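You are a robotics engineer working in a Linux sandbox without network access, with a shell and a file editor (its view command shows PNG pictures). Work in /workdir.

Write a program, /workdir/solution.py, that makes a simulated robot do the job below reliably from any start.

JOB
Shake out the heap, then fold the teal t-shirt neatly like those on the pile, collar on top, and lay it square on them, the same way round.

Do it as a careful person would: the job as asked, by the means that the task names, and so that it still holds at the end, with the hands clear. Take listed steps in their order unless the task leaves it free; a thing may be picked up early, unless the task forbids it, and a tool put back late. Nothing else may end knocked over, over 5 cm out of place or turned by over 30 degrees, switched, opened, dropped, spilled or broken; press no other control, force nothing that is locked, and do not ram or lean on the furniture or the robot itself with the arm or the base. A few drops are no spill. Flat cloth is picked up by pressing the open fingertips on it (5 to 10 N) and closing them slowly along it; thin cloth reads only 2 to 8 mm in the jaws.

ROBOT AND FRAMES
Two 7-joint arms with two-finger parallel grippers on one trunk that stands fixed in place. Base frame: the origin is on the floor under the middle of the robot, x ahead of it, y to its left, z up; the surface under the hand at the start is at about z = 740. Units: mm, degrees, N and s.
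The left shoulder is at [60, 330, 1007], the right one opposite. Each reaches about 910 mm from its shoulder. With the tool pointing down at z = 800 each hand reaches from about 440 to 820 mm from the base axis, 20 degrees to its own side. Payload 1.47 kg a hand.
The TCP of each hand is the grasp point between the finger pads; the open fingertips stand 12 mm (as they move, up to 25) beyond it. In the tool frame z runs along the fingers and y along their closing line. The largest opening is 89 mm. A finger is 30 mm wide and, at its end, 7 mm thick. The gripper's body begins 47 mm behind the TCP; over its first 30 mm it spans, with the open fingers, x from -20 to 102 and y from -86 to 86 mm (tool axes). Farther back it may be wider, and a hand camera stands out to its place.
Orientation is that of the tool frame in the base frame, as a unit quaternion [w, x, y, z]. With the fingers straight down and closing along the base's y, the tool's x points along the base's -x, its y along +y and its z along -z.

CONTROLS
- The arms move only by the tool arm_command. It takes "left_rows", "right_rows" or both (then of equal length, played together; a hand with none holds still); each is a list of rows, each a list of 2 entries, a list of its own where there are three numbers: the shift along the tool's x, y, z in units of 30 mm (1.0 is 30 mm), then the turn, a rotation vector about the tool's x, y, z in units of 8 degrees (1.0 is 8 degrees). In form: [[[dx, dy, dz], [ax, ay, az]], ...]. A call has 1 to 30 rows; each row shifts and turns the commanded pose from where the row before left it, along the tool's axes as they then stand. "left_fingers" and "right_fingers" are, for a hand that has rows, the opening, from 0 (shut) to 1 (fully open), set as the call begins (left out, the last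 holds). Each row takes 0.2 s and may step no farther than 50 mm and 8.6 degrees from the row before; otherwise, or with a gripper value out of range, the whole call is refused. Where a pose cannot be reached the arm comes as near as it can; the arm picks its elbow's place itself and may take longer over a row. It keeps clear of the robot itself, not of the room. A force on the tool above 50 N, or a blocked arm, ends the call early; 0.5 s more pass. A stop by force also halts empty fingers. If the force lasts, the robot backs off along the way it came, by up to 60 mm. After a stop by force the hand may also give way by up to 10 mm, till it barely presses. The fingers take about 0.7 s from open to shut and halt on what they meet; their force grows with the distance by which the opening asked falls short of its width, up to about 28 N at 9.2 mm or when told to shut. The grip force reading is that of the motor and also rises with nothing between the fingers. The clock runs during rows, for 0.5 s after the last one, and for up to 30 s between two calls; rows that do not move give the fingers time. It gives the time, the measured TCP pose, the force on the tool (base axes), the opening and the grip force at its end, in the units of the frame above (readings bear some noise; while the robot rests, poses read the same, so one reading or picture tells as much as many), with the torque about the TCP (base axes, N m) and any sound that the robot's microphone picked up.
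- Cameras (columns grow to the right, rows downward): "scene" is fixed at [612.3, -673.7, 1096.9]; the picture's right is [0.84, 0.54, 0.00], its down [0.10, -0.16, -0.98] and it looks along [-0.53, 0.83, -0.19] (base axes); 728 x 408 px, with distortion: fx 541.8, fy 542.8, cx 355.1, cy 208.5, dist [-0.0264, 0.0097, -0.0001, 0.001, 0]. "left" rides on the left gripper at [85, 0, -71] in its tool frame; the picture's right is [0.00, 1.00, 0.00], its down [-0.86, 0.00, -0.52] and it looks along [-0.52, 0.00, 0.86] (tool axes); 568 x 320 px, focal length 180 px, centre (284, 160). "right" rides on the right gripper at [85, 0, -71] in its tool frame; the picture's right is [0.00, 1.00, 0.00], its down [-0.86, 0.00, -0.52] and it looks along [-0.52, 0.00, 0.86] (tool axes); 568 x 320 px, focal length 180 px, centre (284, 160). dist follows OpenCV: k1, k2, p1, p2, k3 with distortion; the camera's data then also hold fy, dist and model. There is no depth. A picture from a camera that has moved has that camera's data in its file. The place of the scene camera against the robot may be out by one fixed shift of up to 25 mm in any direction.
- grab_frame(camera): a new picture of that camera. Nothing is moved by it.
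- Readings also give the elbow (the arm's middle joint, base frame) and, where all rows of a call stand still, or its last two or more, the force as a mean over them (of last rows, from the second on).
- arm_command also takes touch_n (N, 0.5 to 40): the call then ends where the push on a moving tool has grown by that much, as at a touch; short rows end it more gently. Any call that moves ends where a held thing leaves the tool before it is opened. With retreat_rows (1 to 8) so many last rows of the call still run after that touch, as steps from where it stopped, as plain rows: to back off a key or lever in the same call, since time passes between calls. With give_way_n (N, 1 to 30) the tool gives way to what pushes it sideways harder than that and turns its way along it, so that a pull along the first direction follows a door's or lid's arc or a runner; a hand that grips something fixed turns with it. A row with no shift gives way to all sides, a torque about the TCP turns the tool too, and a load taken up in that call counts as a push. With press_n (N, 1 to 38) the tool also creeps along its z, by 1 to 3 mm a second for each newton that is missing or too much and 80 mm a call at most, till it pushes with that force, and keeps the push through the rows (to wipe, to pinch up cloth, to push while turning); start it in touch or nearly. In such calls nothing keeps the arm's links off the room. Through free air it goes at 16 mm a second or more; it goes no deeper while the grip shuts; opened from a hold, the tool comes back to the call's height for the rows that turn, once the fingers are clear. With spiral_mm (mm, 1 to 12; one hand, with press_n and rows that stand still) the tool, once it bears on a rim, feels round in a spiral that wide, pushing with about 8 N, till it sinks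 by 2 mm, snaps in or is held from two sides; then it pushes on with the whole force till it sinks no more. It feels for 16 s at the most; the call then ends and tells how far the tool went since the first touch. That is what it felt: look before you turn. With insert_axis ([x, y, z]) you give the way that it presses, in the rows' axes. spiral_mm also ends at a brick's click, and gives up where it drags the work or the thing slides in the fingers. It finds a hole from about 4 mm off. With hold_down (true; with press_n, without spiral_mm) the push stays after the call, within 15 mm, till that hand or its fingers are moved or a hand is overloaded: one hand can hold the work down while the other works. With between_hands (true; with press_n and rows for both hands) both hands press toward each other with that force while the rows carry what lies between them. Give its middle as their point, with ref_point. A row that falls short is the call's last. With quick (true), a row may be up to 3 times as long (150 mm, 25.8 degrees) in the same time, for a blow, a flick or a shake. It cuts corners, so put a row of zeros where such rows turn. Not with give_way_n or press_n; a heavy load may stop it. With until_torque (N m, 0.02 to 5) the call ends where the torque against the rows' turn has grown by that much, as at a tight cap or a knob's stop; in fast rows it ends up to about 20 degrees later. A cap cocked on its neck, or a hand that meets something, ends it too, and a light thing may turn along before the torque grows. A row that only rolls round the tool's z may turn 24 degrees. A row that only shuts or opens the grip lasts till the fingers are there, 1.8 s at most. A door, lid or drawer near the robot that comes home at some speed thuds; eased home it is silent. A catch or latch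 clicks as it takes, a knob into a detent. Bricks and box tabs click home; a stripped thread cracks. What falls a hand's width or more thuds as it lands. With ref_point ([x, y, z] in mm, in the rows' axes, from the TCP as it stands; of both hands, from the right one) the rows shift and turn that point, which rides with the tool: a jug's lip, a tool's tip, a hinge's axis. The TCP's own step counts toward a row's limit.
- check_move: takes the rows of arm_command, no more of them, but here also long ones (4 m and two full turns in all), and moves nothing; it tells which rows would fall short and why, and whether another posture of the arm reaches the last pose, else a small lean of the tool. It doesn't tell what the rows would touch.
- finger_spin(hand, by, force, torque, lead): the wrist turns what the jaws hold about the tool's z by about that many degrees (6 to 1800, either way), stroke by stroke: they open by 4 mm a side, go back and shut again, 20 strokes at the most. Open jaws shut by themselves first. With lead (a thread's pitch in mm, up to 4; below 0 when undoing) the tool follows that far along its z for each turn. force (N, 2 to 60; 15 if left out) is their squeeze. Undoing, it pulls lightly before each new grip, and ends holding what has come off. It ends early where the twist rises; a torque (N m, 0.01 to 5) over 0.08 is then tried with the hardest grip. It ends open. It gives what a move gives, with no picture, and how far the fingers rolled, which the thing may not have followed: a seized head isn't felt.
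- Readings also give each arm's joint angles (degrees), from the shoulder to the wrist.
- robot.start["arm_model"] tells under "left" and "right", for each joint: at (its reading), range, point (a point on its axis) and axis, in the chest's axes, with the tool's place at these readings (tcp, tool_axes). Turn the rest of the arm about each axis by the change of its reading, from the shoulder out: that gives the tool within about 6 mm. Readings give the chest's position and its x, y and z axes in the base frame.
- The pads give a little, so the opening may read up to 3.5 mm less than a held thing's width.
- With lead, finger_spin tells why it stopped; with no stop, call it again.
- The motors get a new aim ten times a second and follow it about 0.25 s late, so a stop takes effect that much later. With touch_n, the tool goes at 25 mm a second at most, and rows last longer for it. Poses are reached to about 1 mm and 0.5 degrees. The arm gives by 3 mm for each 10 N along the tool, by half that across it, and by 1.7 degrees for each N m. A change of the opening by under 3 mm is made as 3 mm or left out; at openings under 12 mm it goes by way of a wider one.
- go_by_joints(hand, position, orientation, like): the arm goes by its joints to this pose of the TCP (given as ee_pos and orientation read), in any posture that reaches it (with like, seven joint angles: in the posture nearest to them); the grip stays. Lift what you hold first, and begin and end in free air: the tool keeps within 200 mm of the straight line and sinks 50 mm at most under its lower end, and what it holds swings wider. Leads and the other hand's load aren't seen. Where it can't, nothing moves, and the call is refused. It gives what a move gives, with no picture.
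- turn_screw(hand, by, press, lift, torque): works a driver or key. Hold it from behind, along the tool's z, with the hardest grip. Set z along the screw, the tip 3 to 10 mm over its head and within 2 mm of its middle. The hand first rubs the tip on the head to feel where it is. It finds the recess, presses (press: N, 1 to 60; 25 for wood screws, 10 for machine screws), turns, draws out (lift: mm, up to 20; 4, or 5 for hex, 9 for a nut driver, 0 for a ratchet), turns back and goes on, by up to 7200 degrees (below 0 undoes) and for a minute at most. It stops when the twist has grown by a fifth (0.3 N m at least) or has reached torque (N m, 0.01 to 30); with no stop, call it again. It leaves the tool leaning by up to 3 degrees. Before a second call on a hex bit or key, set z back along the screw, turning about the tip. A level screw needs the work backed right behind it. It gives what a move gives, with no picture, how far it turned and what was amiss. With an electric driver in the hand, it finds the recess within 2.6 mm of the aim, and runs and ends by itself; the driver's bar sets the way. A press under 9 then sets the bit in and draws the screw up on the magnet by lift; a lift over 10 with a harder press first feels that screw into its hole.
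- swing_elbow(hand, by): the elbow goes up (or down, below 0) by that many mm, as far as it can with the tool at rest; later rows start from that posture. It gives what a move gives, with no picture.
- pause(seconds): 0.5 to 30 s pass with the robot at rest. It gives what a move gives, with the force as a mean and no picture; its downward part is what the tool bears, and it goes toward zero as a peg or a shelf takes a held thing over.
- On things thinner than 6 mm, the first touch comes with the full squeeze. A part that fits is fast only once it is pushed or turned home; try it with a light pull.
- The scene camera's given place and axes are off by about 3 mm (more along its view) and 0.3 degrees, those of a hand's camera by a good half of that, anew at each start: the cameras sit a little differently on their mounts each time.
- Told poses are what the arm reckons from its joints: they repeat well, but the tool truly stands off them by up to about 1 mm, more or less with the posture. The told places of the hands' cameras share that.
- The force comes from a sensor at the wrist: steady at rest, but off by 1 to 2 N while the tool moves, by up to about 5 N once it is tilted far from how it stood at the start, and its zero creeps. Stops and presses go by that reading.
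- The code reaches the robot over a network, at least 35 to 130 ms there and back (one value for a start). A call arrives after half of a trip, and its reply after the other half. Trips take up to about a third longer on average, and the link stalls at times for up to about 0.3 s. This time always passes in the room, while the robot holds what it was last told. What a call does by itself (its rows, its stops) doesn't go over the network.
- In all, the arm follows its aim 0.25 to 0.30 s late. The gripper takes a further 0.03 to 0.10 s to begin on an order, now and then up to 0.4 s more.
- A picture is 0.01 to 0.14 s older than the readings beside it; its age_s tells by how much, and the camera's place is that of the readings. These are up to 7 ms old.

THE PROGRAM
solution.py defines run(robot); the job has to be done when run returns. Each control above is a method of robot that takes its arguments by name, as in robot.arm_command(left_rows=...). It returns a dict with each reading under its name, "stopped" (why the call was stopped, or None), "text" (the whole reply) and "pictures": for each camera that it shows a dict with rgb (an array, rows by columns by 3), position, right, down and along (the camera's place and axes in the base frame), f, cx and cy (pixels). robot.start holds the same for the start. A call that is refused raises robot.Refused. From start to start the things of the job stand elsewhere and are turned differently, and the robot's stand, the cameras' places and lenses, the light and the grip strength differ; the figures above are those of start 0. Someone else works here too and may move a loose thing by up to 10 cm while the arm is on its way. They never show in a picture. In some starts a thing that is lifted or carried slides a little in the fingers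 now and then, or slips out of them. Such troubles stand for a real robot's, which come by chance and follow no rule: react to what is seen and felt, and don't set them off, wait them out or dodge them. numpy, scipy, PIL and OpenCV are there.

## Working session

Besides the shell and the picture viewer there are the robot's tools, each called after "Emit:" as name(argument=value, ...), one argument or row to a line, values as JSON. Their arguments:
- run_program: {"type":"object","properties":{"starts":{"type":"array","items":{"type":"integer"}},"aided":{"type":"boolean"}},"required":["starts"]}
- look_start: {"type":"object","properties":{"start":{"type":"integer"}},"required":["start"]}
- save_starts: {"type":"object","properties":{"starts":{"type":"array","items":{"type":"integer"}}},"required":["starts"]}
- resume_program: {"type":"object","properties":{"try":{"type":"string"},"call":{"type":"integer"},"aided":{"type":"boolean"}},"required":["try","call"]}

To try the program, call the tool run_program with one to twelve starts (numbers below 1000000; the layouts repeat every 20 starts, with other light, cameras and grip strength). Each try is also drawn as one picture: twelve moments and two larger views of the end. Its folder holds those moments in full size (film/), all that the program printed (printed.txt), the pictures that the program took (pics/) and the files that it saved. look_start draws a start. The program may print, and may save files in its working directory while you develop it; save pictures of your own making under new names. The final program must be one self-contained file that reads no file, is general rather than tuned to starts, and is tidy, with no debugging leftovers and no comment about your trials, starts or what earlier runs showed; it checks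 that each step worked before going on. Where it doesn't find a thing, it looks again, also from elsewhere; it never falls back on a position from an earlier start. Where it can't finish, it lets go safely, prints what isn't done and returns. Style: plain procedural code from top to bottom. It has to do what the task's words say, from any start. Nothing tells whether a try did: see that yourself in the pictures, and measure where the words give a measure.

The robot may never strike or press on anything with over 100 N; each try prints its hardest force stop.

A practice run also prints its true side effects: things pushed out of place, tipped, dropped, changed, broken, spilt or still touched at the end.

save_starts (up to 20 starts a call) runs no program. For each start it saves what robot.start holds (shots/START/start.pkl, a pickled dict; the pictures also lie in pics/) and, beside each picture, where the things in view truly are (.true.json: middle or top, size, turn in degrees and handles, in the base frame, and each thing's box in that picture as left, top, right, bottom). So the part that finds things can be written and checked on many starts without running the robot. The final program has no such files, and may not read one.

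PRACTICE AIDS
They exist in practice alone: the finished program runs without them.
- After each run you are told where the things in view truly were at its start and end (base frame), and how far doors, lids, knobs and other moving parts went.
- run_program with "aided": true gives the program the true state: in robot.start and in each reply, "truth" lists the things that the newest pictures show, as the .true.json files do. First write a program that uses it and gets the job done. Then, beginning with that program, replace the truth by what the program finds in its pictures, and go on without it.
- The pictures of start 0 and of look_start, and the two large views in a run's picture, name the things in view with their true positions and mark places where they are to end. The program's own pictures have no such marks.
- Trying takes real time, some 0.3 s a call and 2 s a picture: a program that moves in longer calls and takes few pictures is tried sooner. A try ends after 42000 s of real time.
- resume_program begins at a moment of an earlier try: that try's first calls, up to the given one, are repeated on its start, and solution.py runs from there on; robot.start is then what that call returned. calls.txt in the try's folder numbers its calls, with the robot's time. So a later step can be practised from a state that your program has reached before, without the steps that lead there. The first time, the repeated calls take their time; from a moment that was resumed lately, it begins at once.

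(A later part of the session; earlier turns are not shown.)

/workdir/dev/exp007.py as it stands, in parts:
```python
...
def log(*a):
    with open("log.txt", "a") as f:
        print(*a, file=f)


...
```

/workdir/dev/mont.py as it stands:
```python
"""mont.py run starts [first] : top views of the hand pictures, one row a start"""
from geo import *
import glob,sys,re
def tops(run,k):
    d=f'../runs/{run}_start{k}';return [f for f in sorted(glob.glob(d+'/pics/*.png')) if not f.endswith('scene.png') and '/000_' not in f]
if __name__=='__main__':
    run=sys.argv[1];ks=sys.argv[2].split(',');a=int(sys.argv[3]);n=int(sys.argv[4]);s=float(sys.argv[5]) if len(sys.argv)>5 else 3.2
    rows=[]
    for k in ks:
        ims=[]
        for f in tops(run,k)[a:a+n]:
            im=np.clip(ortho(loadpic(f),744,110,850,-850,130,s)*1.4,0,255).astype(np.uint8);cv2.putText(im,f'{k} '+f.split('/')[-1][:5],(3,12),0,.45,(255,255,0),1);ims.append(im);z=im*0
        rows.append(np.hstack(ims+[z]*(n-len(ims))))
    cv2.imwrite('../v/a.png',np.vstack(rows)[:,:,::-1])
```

View /workdir/v/a.png

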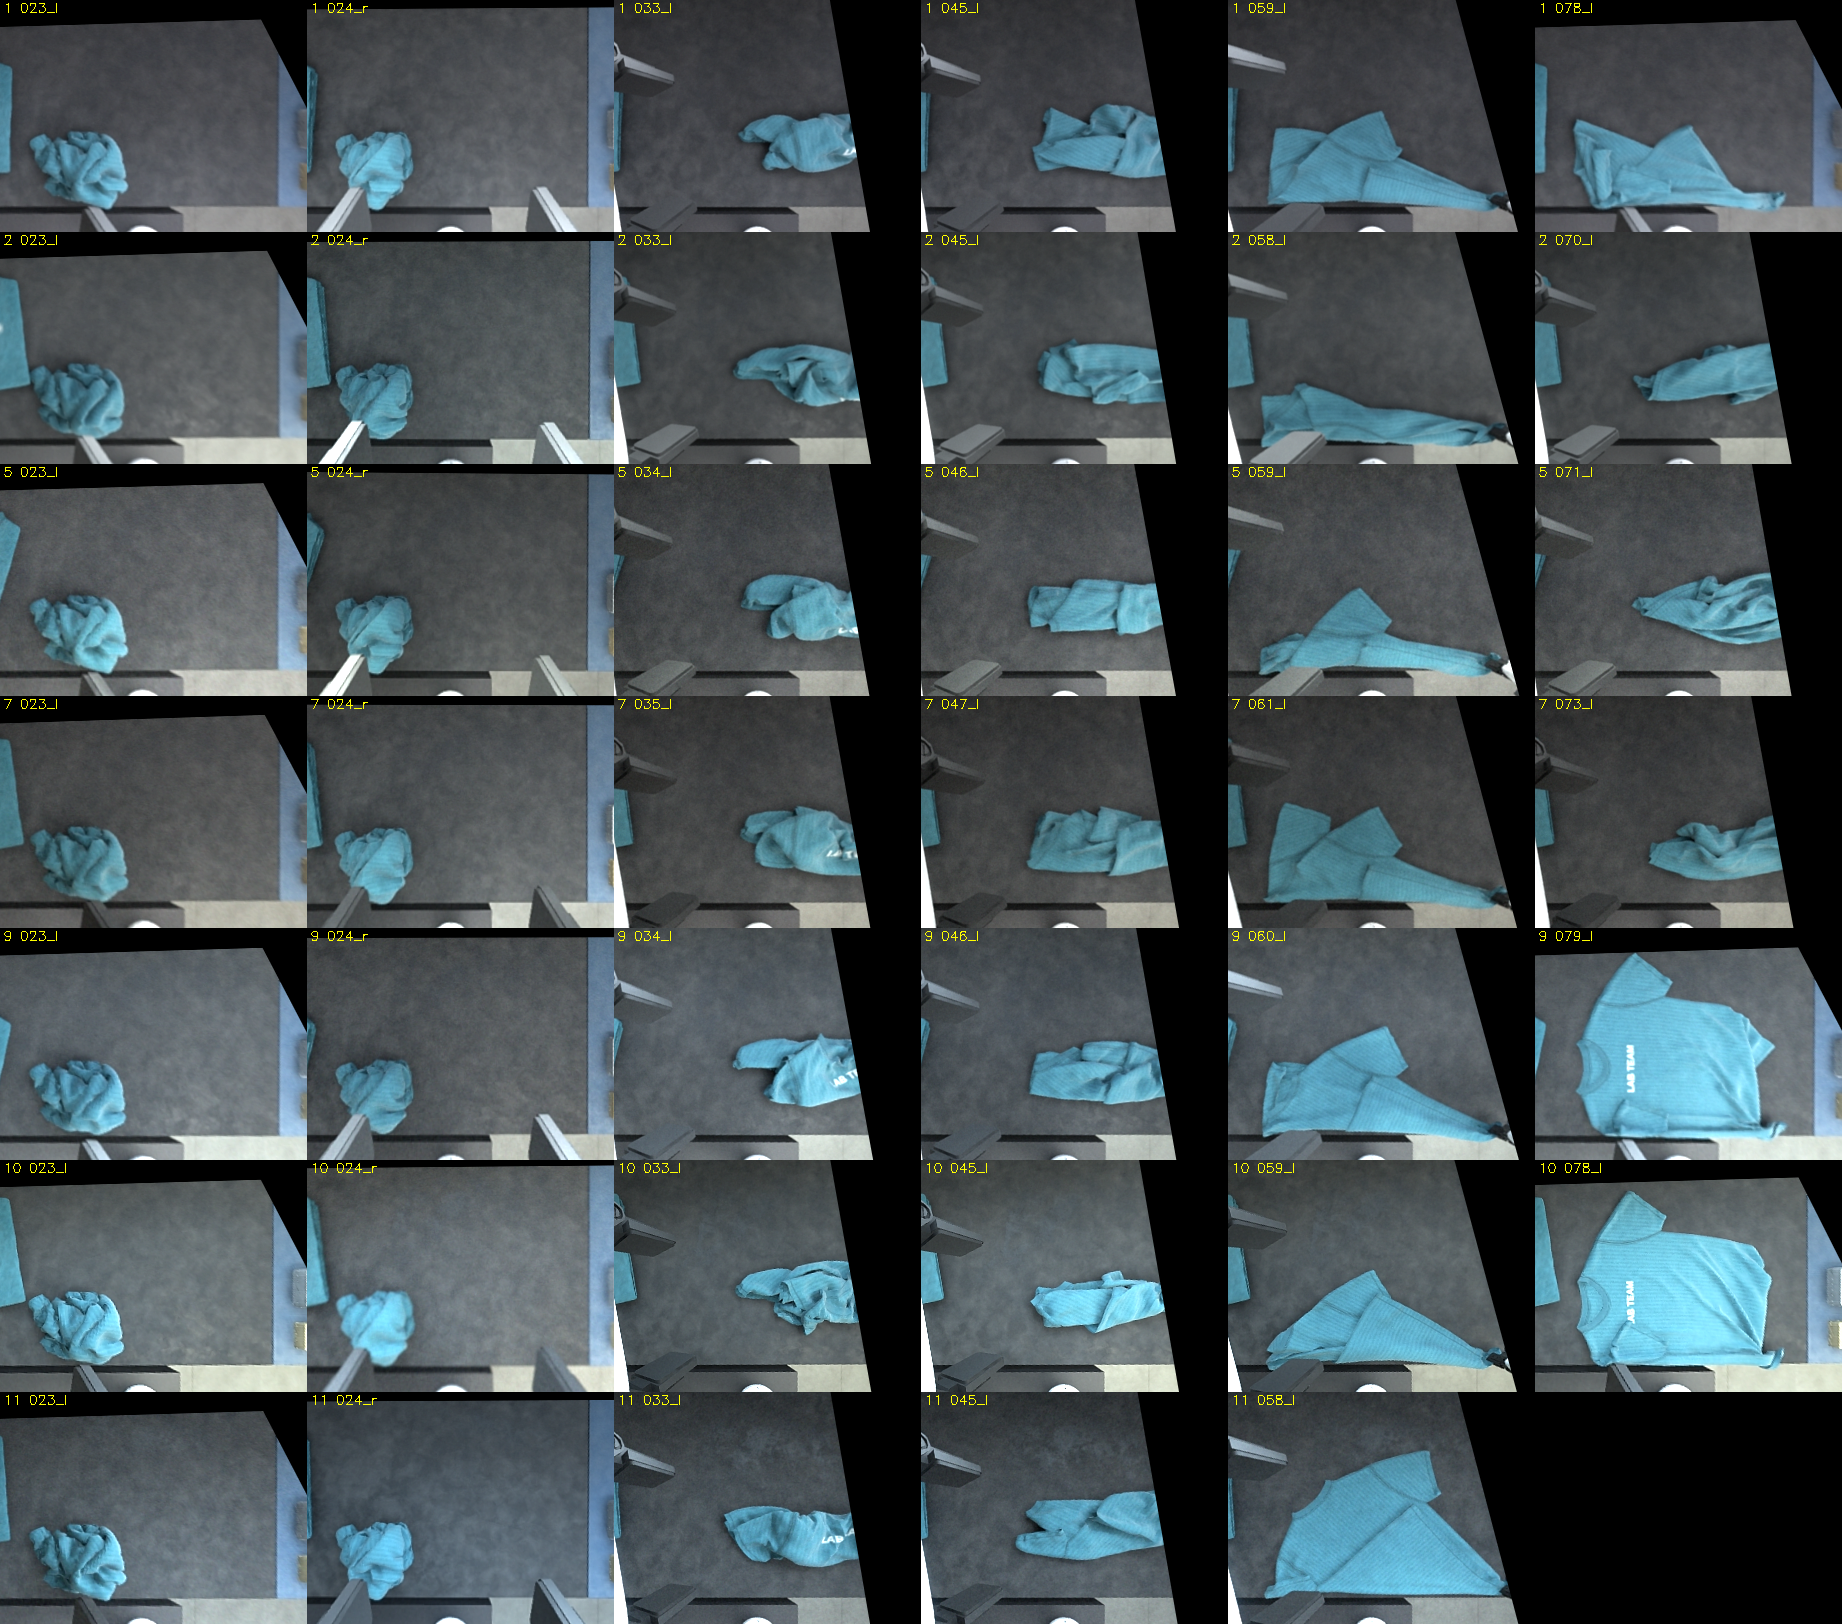

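```bash
cd /workdir/dev; cat > lg.py <<'E'
import sys,re,json
run=sys.argv[1]
for k in sys.argv[2].split(','):
    print('==',k);prev='';pic=''
    for l in open(f'../runs/{run}_start{k}/log.txt'):
        if l.startswith('#'):
            if ' pic ' in l:pic=l.split()[0]+l.split()[2][0]
            else:prev=l.split()[3].split('/')[-1]
            if 'stopped' in l and 'force on the tool changed' not in l:print('  ',l[:170].strip())
        elif 'TRUTH' in l:
            t=json.loads(l.split('TRUTH')[1]);f=lambda p:'(%d,%d,%d)'%(p[0],p[1],p[2]-740)
            if len(sys.argv)<4 or re.search(sys.argv[3],prev+pic):print('  ',pic,prev[:14],'hem',*map(f,t['own_corners'][:2]),'slv',*map(f,t['own_corners'][2:]),'neck',f(t['neck']),t['lies_open'],int(t['top_z']-740))
        elif l.startswith('NOTE') and ' pile ' not in l and len(sys.argv)<4:print('  ',l.strip()[5:])
E
python lg.py 007 0,1,2,3,4,5,7,8,9,10,11 'trail.*s$'; python mont.py 007 0,3,4,8 3 6
```

```text
== 0
   #12s hang_and_trail hem (392,-94,219) (493,-27,449) slv (429,-72,874) (501,-36,289) neck (395,-97,618) 0.06 935
   #21s hang_and_trail hem (458,-49,913) (509,-123,505) slv (437,-108,150) (428,-144,424) neck (477,-36,263) 0.05 923
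== 1
   #25s hang_and_trail hem (456,-69,173) (389,-39,401) slv (431,-61,923) (446,-24,241) neck (492,-119,588) 0.06 928
   #34s hang_and_trail hem (430,-70,932) (413,35,482) slv (513,-99,129) (508,-60,383) neck (442,-46,220) 0.06 932
   #55 t=114.0 w=5301 survey/raise_hands n=5 stopped in row 5 (left hand): the arm was blocked (forearm on something outside); the commanded pose is now the measured one
== 2
   #25s hang_and_trail hem (457,-77,161) (353,-79,392) slv (432,-55,901) (355,-65,207) neck (500,-77,526) 0.06 928
   #34s hang_and_trail hem (425,-70,938) (361,-66,471) slv (448,-131,142) (369,-69,376) neck (517,-61,235) 0.06 938
   #53s hang_and_trail hem (405,-48,126) (435,25,321) slv (417,-34,845) (498,-96,395) neck (487,-52,772) 0.06 913
== 3
   #12s hang_and_trail hem (392,-99,220) (492,-9,449) slv (435,-77,869) (519,-36,298) neck (396,-99,628) 0.07 936
   #21s hang_and_trail hem (501,-40,886) (486,-3,444) slv (468,-140,282) (502,-44,647) neck (503,-67,462) 0.08 916
   #30s hang_and_trail hem (443,-65,435) (448,-114,771) slv (475,-15,479) (345,-149,236) neck (541,-40,313) 0.1 904
   #49s hang_and_trail hem (463,-47,312) (453,-21,162) slv (480,-73,452) (474,-75,773) neck (457,-82,836) 0.07 920
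== 4
   #15s hang_and_trail hem (388,-78,302) (439,-175,321) slv (449,12,635) (399,-75,557) neck (398,-48,815) 0.08 928
   #24s hang_and_trail hem (440,-51,758) (452,-12,694) slv (448,-65,275) (373,-45,310) neck (463,-118,266) 0.11 931
   #43s hang_and_trail hem (448,-116,324) (409,-23,160) slv (518,-106,351) (456,-67,860) neck (508,-61,713) 0.09 917
== 5
   #25s hang_and_trail hem (462,-91,168) (377,-81,395) slv (429,-70,924) (446,-3,238) neck (499,-118,584) 0.07 925
   #34s hang_and_trail hem (420,-67,919) (490,-31,476) slv (420,-99,132) (453,-98,378) neck (429,17,234) 0.06 931
   #53s hang_and_trail hem (431,-40,114) (456,25,334) slv (447,-74,910) (415,-128,442) neck (441,-94,825) 0.05 910
== 7
   #25s hang_and_trail hem (454,-80,167) (420,-27,395) slv (428,-59,919) (440,-17,243) neck (499,-110,592) 0.06 927
   #34s hang_and_trail hem (429,-57,937) (520,-48,484) slv (432,-133,132) (508,-73,381) neck (453,-11,227) 0.07 937
   #53s hang_and_trail hem (374,-44,142) (472,-18,249) slv (391,-99,683) (477,-99,485) neck (445,-75,869) 0.06 922
== 8
   #12s hang_and_trail hem (391,-93,228) (459,17,457) slv (426,-79,865) (489,11,299) neck (419,-119,626) 0.07 935
   #21s hang_and_trail hem (446,4,411) (440,3,170) slv (446,-102,224) (446,-65,903) neck (449,-62,535) 0.1 928
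   #40s hang_and_trail hem (448,-127,469) (427,-74,907) slv (447,-47,370) (337,-36,136) neck (542,-23,230) 0.09 923
== 9
   #25s hang_and_trail hem (465,-55,166) (393,-26,392) slv (426,-67,930) (422,-13,232) neck (488,-102,572) 0.06 932
   #34s hang_and_trail hem (424,-60,924) (445,8,466) slv (435,-146,153) (522,-40,397) neck (474,-82,234) 0.06 927
   #55 t=116.0 w=5085 survey/raise_hands n=5 stopped in row 5 (left hand): the arm was blocked (forearm on something outside); the commanded pose is now the measured one
== 10
   #25s hang_and_trail hem (471,-46,172) (350,-82,401) slv (433,-61,910) (344,-113,221) neck (461,-28,532) 0.06 922
   #34s hang_and_trail hem (430,-67,936) (443,-49,455) slv (440,-151,124) (466,0,377) neck (470,-96,220) 0.06 936
   #55 t=113.9 w=5051 survey/raise_hands n=5 stopped in row 5 (left hand): the arm was blocked; the commanded pose is now the measured one
== 11
   #25s hang_and_trail hem (441,-85,122) (459,-11,350) slv (422,-74,925) (485,-53,235) neck (439,-149,588) 0.06 928
   #34s hang_and_trail hem (436,-65,913) (455,-98,503) slv (392,-77,141) (510,-118,353) neck (491,-5,218) 0.07 929
   #55 t=114.2 w=4719 survey/raise_hands n=5 stopped in row 5 (left hand): the arm was blocked (forearm on something outside); the commanded pose is now the measured one
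   #58 t=117.6 w=4728 free_left_hand/raise_hands n=2 stopped in row 2 (left hand): the arm was blocked (forearm on something outside); the commanded pose is now the measured
```

View /workdir/v/a.png

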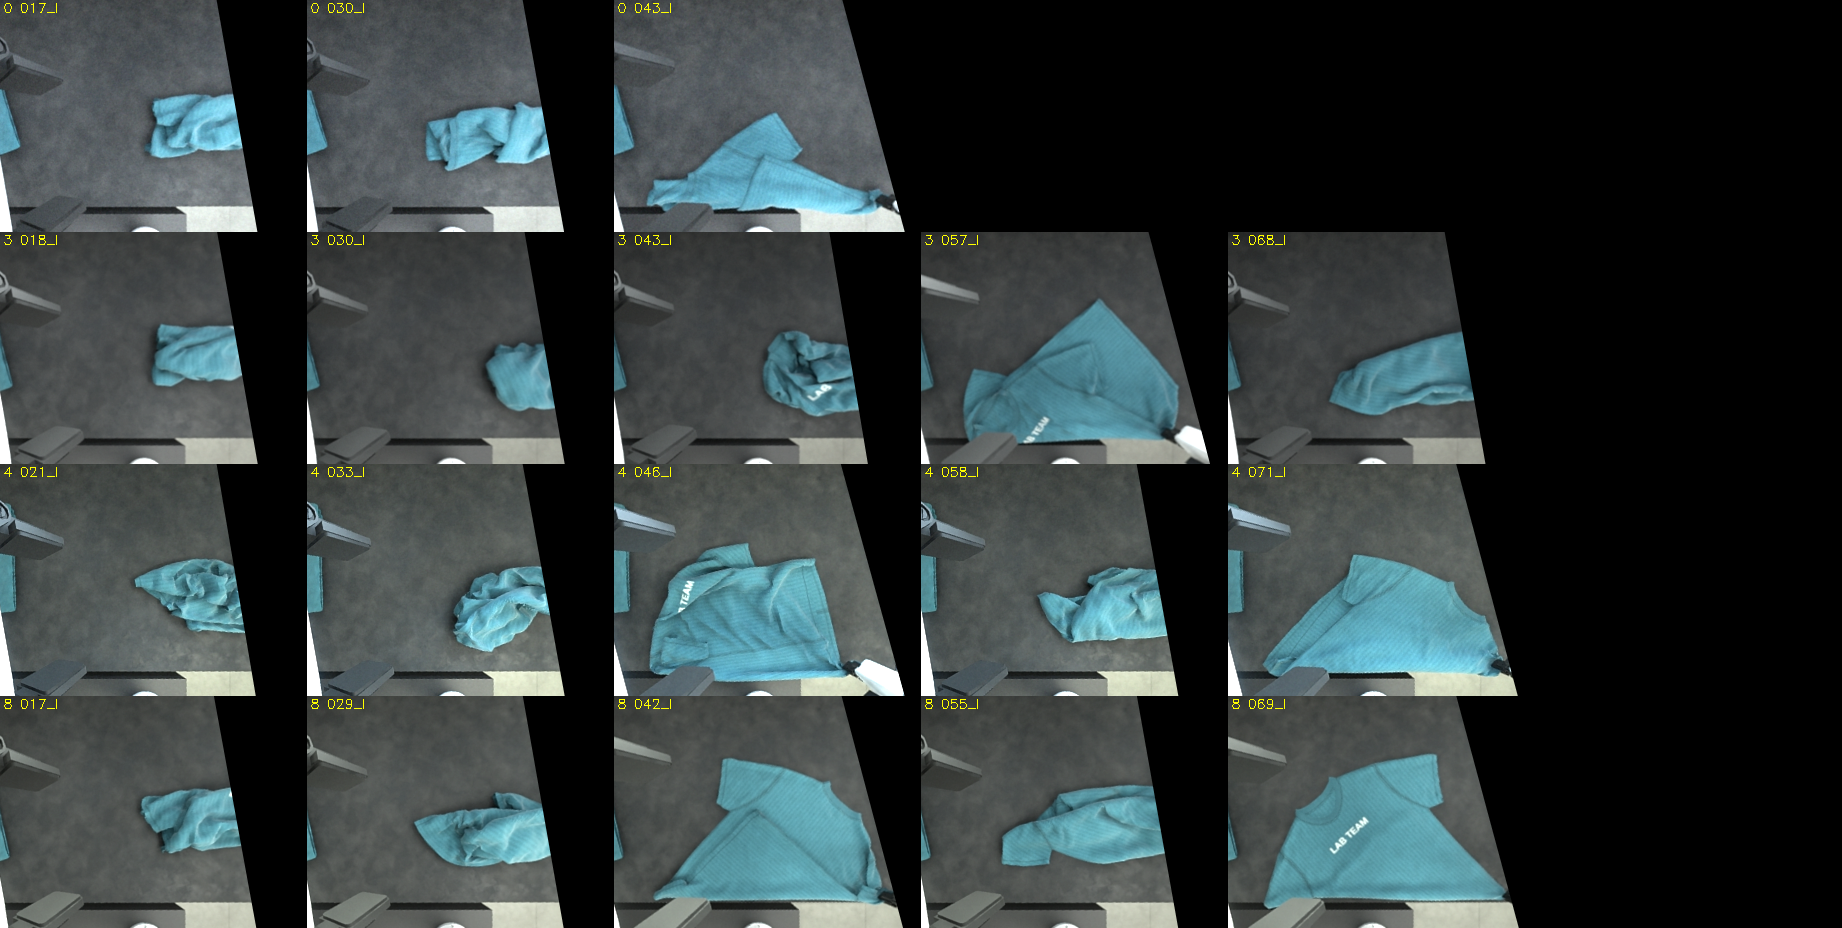

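```bash
cd /workdir; ls; ls dev; cat dev/p1.py
```

```text
dev
pics
runs
shots
solution.py
start0
v
cloth.py
col.py
exp005.py
exp006.py
exp007.py
fake.py
geo.py
hook.py
jit.py
kin.py
lg.py
lib0.py
lib1.py
lib2.py
mont.py
mont5.py
p1.py
p2.py
sim.py
t1.py
t2.py
tB.py
tC.py
tD.py
tE.py
tP.py
tP2.py
tP3.py
tP4.py
tS.py
vary.py
import cv2
import numpy as np
from scipy.spatial.transform import Rotation

HANDS = ("left", "right")
SHOULDER = {"left": np.array([60.0, 330.0, 1007.0]), "right": np.array([60.0, -330.0, 1007.0])}
UP = np.array([0.0, 0.0, 1.0])
TABLE = 740.0
TIP = 24.6                  # the fingertips stand this far beyond the TCP
WRIST_BACK, WRIST_IN = 271.6, 76.0   # the wrist's place from the fingertips
CELL = 3.0                  # the top view has cells of this size, from this corner on
MAP_X, MAP_Y = 111.0, -870.0
MAP_SHAPE = (260, 460)

PILE_HEIGHT = 40.0

state = {}


class Setback(Exception):
    """A step did not work."""


def require(condition, trouble):
    if not condition:
        raise Setback(trouble)


# ---------------------------------------------------------------- geometry

def heading(angle):
    return np.array([np.cos(np.radians(angle)), np.sin(np.radians(angle)), 0.0])


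def bearing(v):
    return float(np.degrees(np.arctan2(v[1], v[0])))


def wrap(angle):
    return (angle + 180.0) % 360.0 - 180.0


def spot(x, y, height=0.0):
    return np.array([x, y, TABLE + height])


def tool_axes(yaw, lean):
    """Fingers down with the camera toward yaw, then tipped toward lean by its length in degrees."""
    tipped = Rotation.from_rotvec(np.radians([lean[1], -lean[0], 0.0]))
    return (tipped * Rotation.from_euler("z", yaw, degrees=True)).as_matrix() * [1, -1, -1]


def least_tilt(hand, tip, stretch=615.0):
    """The smallest outward tilt with which the arm reaches this place; inward close to the shoulder."""
    offset = tip - SHOULDER[hand]
    radius = np.hypot(offset[0], offset[1])
    tilts = np.arange(-np.clip((275.0 - radius) * 0.3, 0.0, 30.0), 125.0, 0.5)
    sin, cos = np.sin(np.radians(tilts)), np.cos(np.radians(tilts))
    wrist = np.hypot(radius - WRIST_BACK * sin - WRIST_IN * cos, offset[2] + WRIST_BACK * cos - WRIST_IN * sin)
    return float(tilts[np.argmax(wrist <= max(stretch, wrist.min() + 6.0))])


def aim(hand, tip, yaw=None, tilt=None):
    """A target for the fingertips, as (place, yaw, lean)."""
    outward = bearing(tip - SHOULDER[hand])
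    needed = least_tilt(hand, tip)
    tilt = needed if tilt is None else max(tilt, needed)
    return tip, outward if yaw is None else yaw, heading(outward) * tilt


# ------------------------------------------------------------------ motion

def remember(reply):
    for key, value in reply.items():
        if key.startswith(HANDS):
            state[key] = value
    state["t"] = reply.get("t")
    return reply


def measured(hand):
    w, x, y, z = state[hand + "_orientation"]
    return np.array(state[hand + "_ee_pos"], float), Rotation.from_quat([x, y, z, w]).as_matrix()


def stance(hand):
    """Where the hand is, as (place of the fingertips, yaw, lean)."""
    tcp, axes = measured(hand)
    lean = heading(bearing(axes[:, 2])) * np.degrees(np.arccos(np.clip(-axes[2, 2], -1.0, 1.0)))
    level = tool_axes(0.0, lean).T @ axes
    return tcp + TIP * axes[:, 2], -bearing(level[:, 0]), lean


def leg_poses(hand, start, end, count):
    """TCP poses from start to end; the wrist never rolls through the back of its range."""
    out = [bearing(target[0] - SHOULDER[hand]) for target in (start, end)]
    roll = wrap(end[1] - out[1]) + out[1] - wrap(start[1] - out[0]) - out[0]
    poses = []
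    for t in np.arange(1, count + 1) / count:
        tip = start[0] + (end[0] - start[0]) * t
        lean = start[2] + (end[2] - start[2]) * t
        outward = heading(bearing(tip - SHOULDER[hand]))
        needed = least_tilt(hand, tip, 636.0)
        if t < 1 and needed > 0:
            lean = lean + outward * max(0.0, needed - lean @ outward)
        axes = tool_axes(start[1] + roll * t, lean)
        poses.append((tip - TIP * axes[:, 2], axes))
    return poses


def rows_through(start, poses):
    rows = []
    for (place, axes), (next_place, next_axes) in zip([start] + poses, poses):
        shift = axes.T @ (next_place - place) / 30.0
        turn = np.degrees(Rotation.from_matrix(axes.T @ next_axes).as_rotvec()) / 8.0
        rows.append([shift.tolist(), turn.tolist()])
    return rows


def move(robot, legs, fingers=None, touch=None):
    """Play legs of (targets by hand, mm a row); a leg without targets rests that many rows."""
    hands = [h for h in HANDS if h in (fingers or {}) or any(h in targets for targets, _ in legs)]
    quick = any(pace > 48 for _, pace in legs)
    here = {h: stance(h) for h in hands}
    pose = {h: measured(h) for h in hands}
    rows = {h: [] for h in hands}
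    for targets, pace in legs:
        ends = {h: targets.get(h, here[h]) for h in hands}
        count = 1 if targets else pace
        while True:
            poses = {h: leg_poses(h, here[h], ends[h], count) for h in hands}
            part = {h: rows_through(pose[h], poses[h]) for h in hands}
            shift, turn = np.linalg.norm([part[h] for h in hands], axis=3).max(axis=(0, 1))
            excess = max(shift * 30.0 / pace, turn * 8.0 / (np.clip(pace / 5.0, 12.0, 24.0) if quick else 8.4))
            if excess <= 1.0:
                break
            count = max(count + 1, int(count * min(excess, 4.0)))
        for h in hands:
            rows[h] += part[h]
            here[h], pose[h] = ends[h], poses[h][-1]
    for first in range(0, len(rows[hands[0]]), 30):
        call = {h + "_rows": rows[h][first:first + 30] for h in hands}
        call.update({h + "_fingers": opening for h, opening in (fingers or {}).items()})
        if quick:
            call["quick"] = True
        if touch:
            call["touch_n"] = touch
        reply = remember(robot.arm_command(**call))
        if reply["stopped"]:
            require(touch, reply["stopped"])
            return


def carry(robot, hands, legs, touch=None):
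    move(robot, legs, touch=touch)
    require(holding(hands), "the cloth left the fingers")


def shifted(hands, shift):
    """Targets that keep the hands as they stand, moved by shift."""
    targets = {}
    for hand in hands:
        tip, yaw, lean = stance(hand)
        targets[hand] = (tip + shift, yaw, lean)
    return targets


def pair(middle, toward_left, span, yaws):
    """Targets for both hands, span apart about middle, the left one toward that bearing."""
    half = heading(toward_left) * span / 2.0
    return {"left": aim("left", middle + half, yaws[0]), "right": aim("right", middle - half, yaws[1])}


def holding(hands):
    return all(0.8 < state[hand + "_opening"] < 22.0 for hand in hands)


def pinch_target(hand, place, yaw):
    """Both fingertips on the surface; far out, the hand tips about its closing line only."""
    tilt = least_tilt(hand, place, 630.0)
    if tilt == 0.0:
        return place, yaw, np.zeros(3)
    outward = bearing(place - SHOULDER[hand])
    skew = (yaw - outward + 90.0) % 180.0 - 90.0
    kept = np.clip(skew, -35.0, 35.0)
    tilt /= np.cos(np.radians(kept))
    return place + UP * 15.0 * np.sin(np.radians(abs(tilt))), yaw + kept - skew, heading(outward + kept) * tilt


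def pinch(robot, grips, opening=0.45, feel=False):
    """Press the open fingertips on the cloth at {hand: (place, yaw)} and shut them; wider after a miss."""
    ends = {hand: pinch_target(hand, place, yaw) for hand, (place, yaw) in grips.items()}
    for width, rises in ((opening, (130.0, 22.0)), (0.75, (50.0, 22.0))):
        above, near = ({h: (tip + UP * (rise + 25.0 * feel), yaw, lean) for h, (tip, yaw, lean) in ends.items()}
                       for rise in rises)
        move(robot, [(above, 110), (near, 60)], {hand: width for hand in ends})
        move(robot, [(ends, 12)], touch=6.0 if feel else None)
        move(robot, [({}, 1)], {hand: 0.0 for hand in ends})
        ends = {hand: end for hand, end in ends.items() if not holding([hand])}
        if not ends:
            return
    raise Setback("the fingers caught no cloth")


def release(robot, hands):
    move(robot, [({}, 1)], {hand: 0.3 for hand in hands})


def tauten(robot, most):
    """Part the hands slowly until the cloth between them pulls, and give the span to work with."""
    left, right = stance("left"), stance("right")
    span = np.linalg.norm(left[0] - right[0])
    half = (left[0] - right[0]) / span * (most - span) / 2.0
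    apart = {"left": (left[0] + half,) + left[1:], "right": (right[0] - half,) + right[1:]}
    carry(robot, HANDS, [(apart, 10)], touch=3.0)
    return np.linalg.norm(stance("left")[0] - stance("right")[0]) - 18.0


# -------------------------------------------------------------- perception

def hidden_by_gripper(shape, opening):
    mask = np.zeros(shape, np.uint8)
    wedge = np.array([(0.77 * opening - 8, 168), (0.77 * opening + 22, 168), (opening + 55, 222),
                      (opening + 135, 272), (230, 320), (0, 320), (0, 272), (opening - 12, 272),
                      (0.9 * opening - 12, 235)])
    for side in (1, -1):
        cv2.fillPoly(mask, [(wedge * [side, 1] + [shape[1] / 2, 0]).astype(np.int32)], 1)
    return mask


def map_points():
    return np.stack(np.meshgrid(MAP_X + CELL * np.arange(MAP_SHAPE[0]), MAP_Y + CELL * np.arange(MAP_SHAPE[1]),
                                indexing="ij"), axis=-1)


def flatten(picture, opening, height):
    """A picture laid on the level plane at that height: its colours, and where it shows that plane."""
    rays = np.dstack([map_points(), np.full(MAP_SHAPE, TABLE + height)]) - picture["position"]
    depth = np.maximum(rays @ picture["along"], 1.0)
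    u = (picture["cx"] + picture["f"] * (rays @ picture["right"]) / depth).astype(np.float32)
    v = (picture["cy"] + picture["f"] * (rays @ picture["down"]) / depth).astype(np.float32)
    rgb = cv2.GaussianBlur(np.asarray(picture["rgb"], np.float32), (0, 0), 0.7)
    clear = 1 - hidden_by_gripper(rgb.shape[:2], opening)
    clear[[0, -1]] = clear[:, [0, -1]] = 0
    return cv2.remap(rgb, u, v, cv2.INTER_LINEAR), cv2.remap(clear, u, v, cv2.INTER_NEAREST) > 0


def top_view(shots, height=5.0):
    """Maps of the teal cloth (1 cloth, -1 bare, 0 unseen) and of the white print on it."""
    cloth, bare, white = (np.zeros(MAP_SHAPE, bool) for _ in range(3))
    for picture, opening in shots:
        rgb, seen = flatten(picture, opening, height)
        red, green, blue = np.log(rgb + 4.0).transpose(2, 0, 1)
        teal = ((2 * green - red - blue > 0.2) & (green - red > 0.23)).astype(np.uint8)
        teal = cv2.morphologyEx(teal, cv2.MORPH_OPEN, np.ones((3, 3), np.uint8))
        outlines, _ = cv2.findContours(teal, cv2.RETR_EXTERNAL, cv2.CHAIN_APPROX_SIMPLE)
        solid = cv2.drawContours(np.zeros_like(teal), [c for c in outlines if cv2.contourArea(c) > 60], -1, 1, -1) > 0
        if solid.any():
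            inner = cv2.erode(solid.astype(np.uint8), np.ones((5, 5), np.uint8)) > 0
            white |= inner & seen & (red > np.median(red[solid]) + 0.55) & (green - red < 0.3)
        cloth |= solid
        bare |= seen & ~solid
    return np.where(bare, -1.0, cloth).astype(np.float32), white


def shoot(robot, hands):
    return [(robot.grab_frame(camera=hand)["pictures"][hand], state[hand + "_opening"]) for hand in hands]


def at_pose(pose, along, left, height=0.0):
    """The point so far along and to the left of a pose (x, y, bearing)."""
    return spot(pose[0], pose[1], height) + heading(pose[2]) * along + heading(pose[2] + 90.0) * left


def outline(*chains):
    """Points every 12 mm along chains of (along, left) that run anticlockwise, with outward normals."""
    points, normals = [], []
    for chain in chains:
        for a, b in zip(np.array(chain[:-1], float), np.array(chain[1:], float)):
            length = np.linalg.norm(b - a)
            count = max(1, round(length / 12.0))
            points += [a + (b - a) * (i + 0.5) / count for i in range(count)]
            normals += [np.array([b[1] - a[1], a[0] - b[0]]) / length] * count
    return np.array(points), np.array(normals)


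def fit_outline(view, shape, guess, reach, swing):
    """The pose near guess at which the shape lies on the cloth's edge, and how much of it does."""
    points, normals = shape
    best, match = np.array(guess, float), 0.0
    for blur, shifts, turns in ((12.0, np.arange(-reach, reach + 1, 10.0), np.arange(-swing, swing + 1, 3.0)),
                                (5.0, np.arange(-12.0, 13.0, 2.0), np.arange(-3.0, 3.1, 0.75))):
        soft = cv2.GaussianBlur(view, (0, 0), blur / CELL)
        offsets = np.stack(np.meshgrid(shifts, shifts), axis=-1).reshape(-1, 1, 2) + best[:2]
        found = []
        for turn in best[2] + turns:
            axes = np.array([heading(turn)[:2], heading(turn + 90.0)[:2]])
            sides = []
            for side in (-1.5, 1.5):
                cells = (((points + side * blur * normals) @ axes + offsets - [MAP_X, MAP_Y]) / CELL).astype(np.float32)
                sides.append(cv2.remap(soft, cells[..., 1], cells[..., 0], cv2.INTER_LINEAR))
            scores = (sides[0] - sides[1]).mean(axis=1) / 1.73
            found.append((scores.max(), *offsets[scores.argmax(), 0], turn))
        match, best = max(found)[0], np.array(max(found)[1:])
    return best, float(match)


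def blobs(mask):
    """The points of each connected patch, largest first."""
    count, labels = cv2.connectedComponents(mask.astype(np.uint8))
    points = map_points()
    return sorted((points[labels == i] for i in range(1, count)), key=len, reverse=True)


def in_frame(points, pose):
    return (points - pose[:2]) @ np.array([heading(pose[2])[:2], heading(pose[2] + 90.0)[:2]]).T
```

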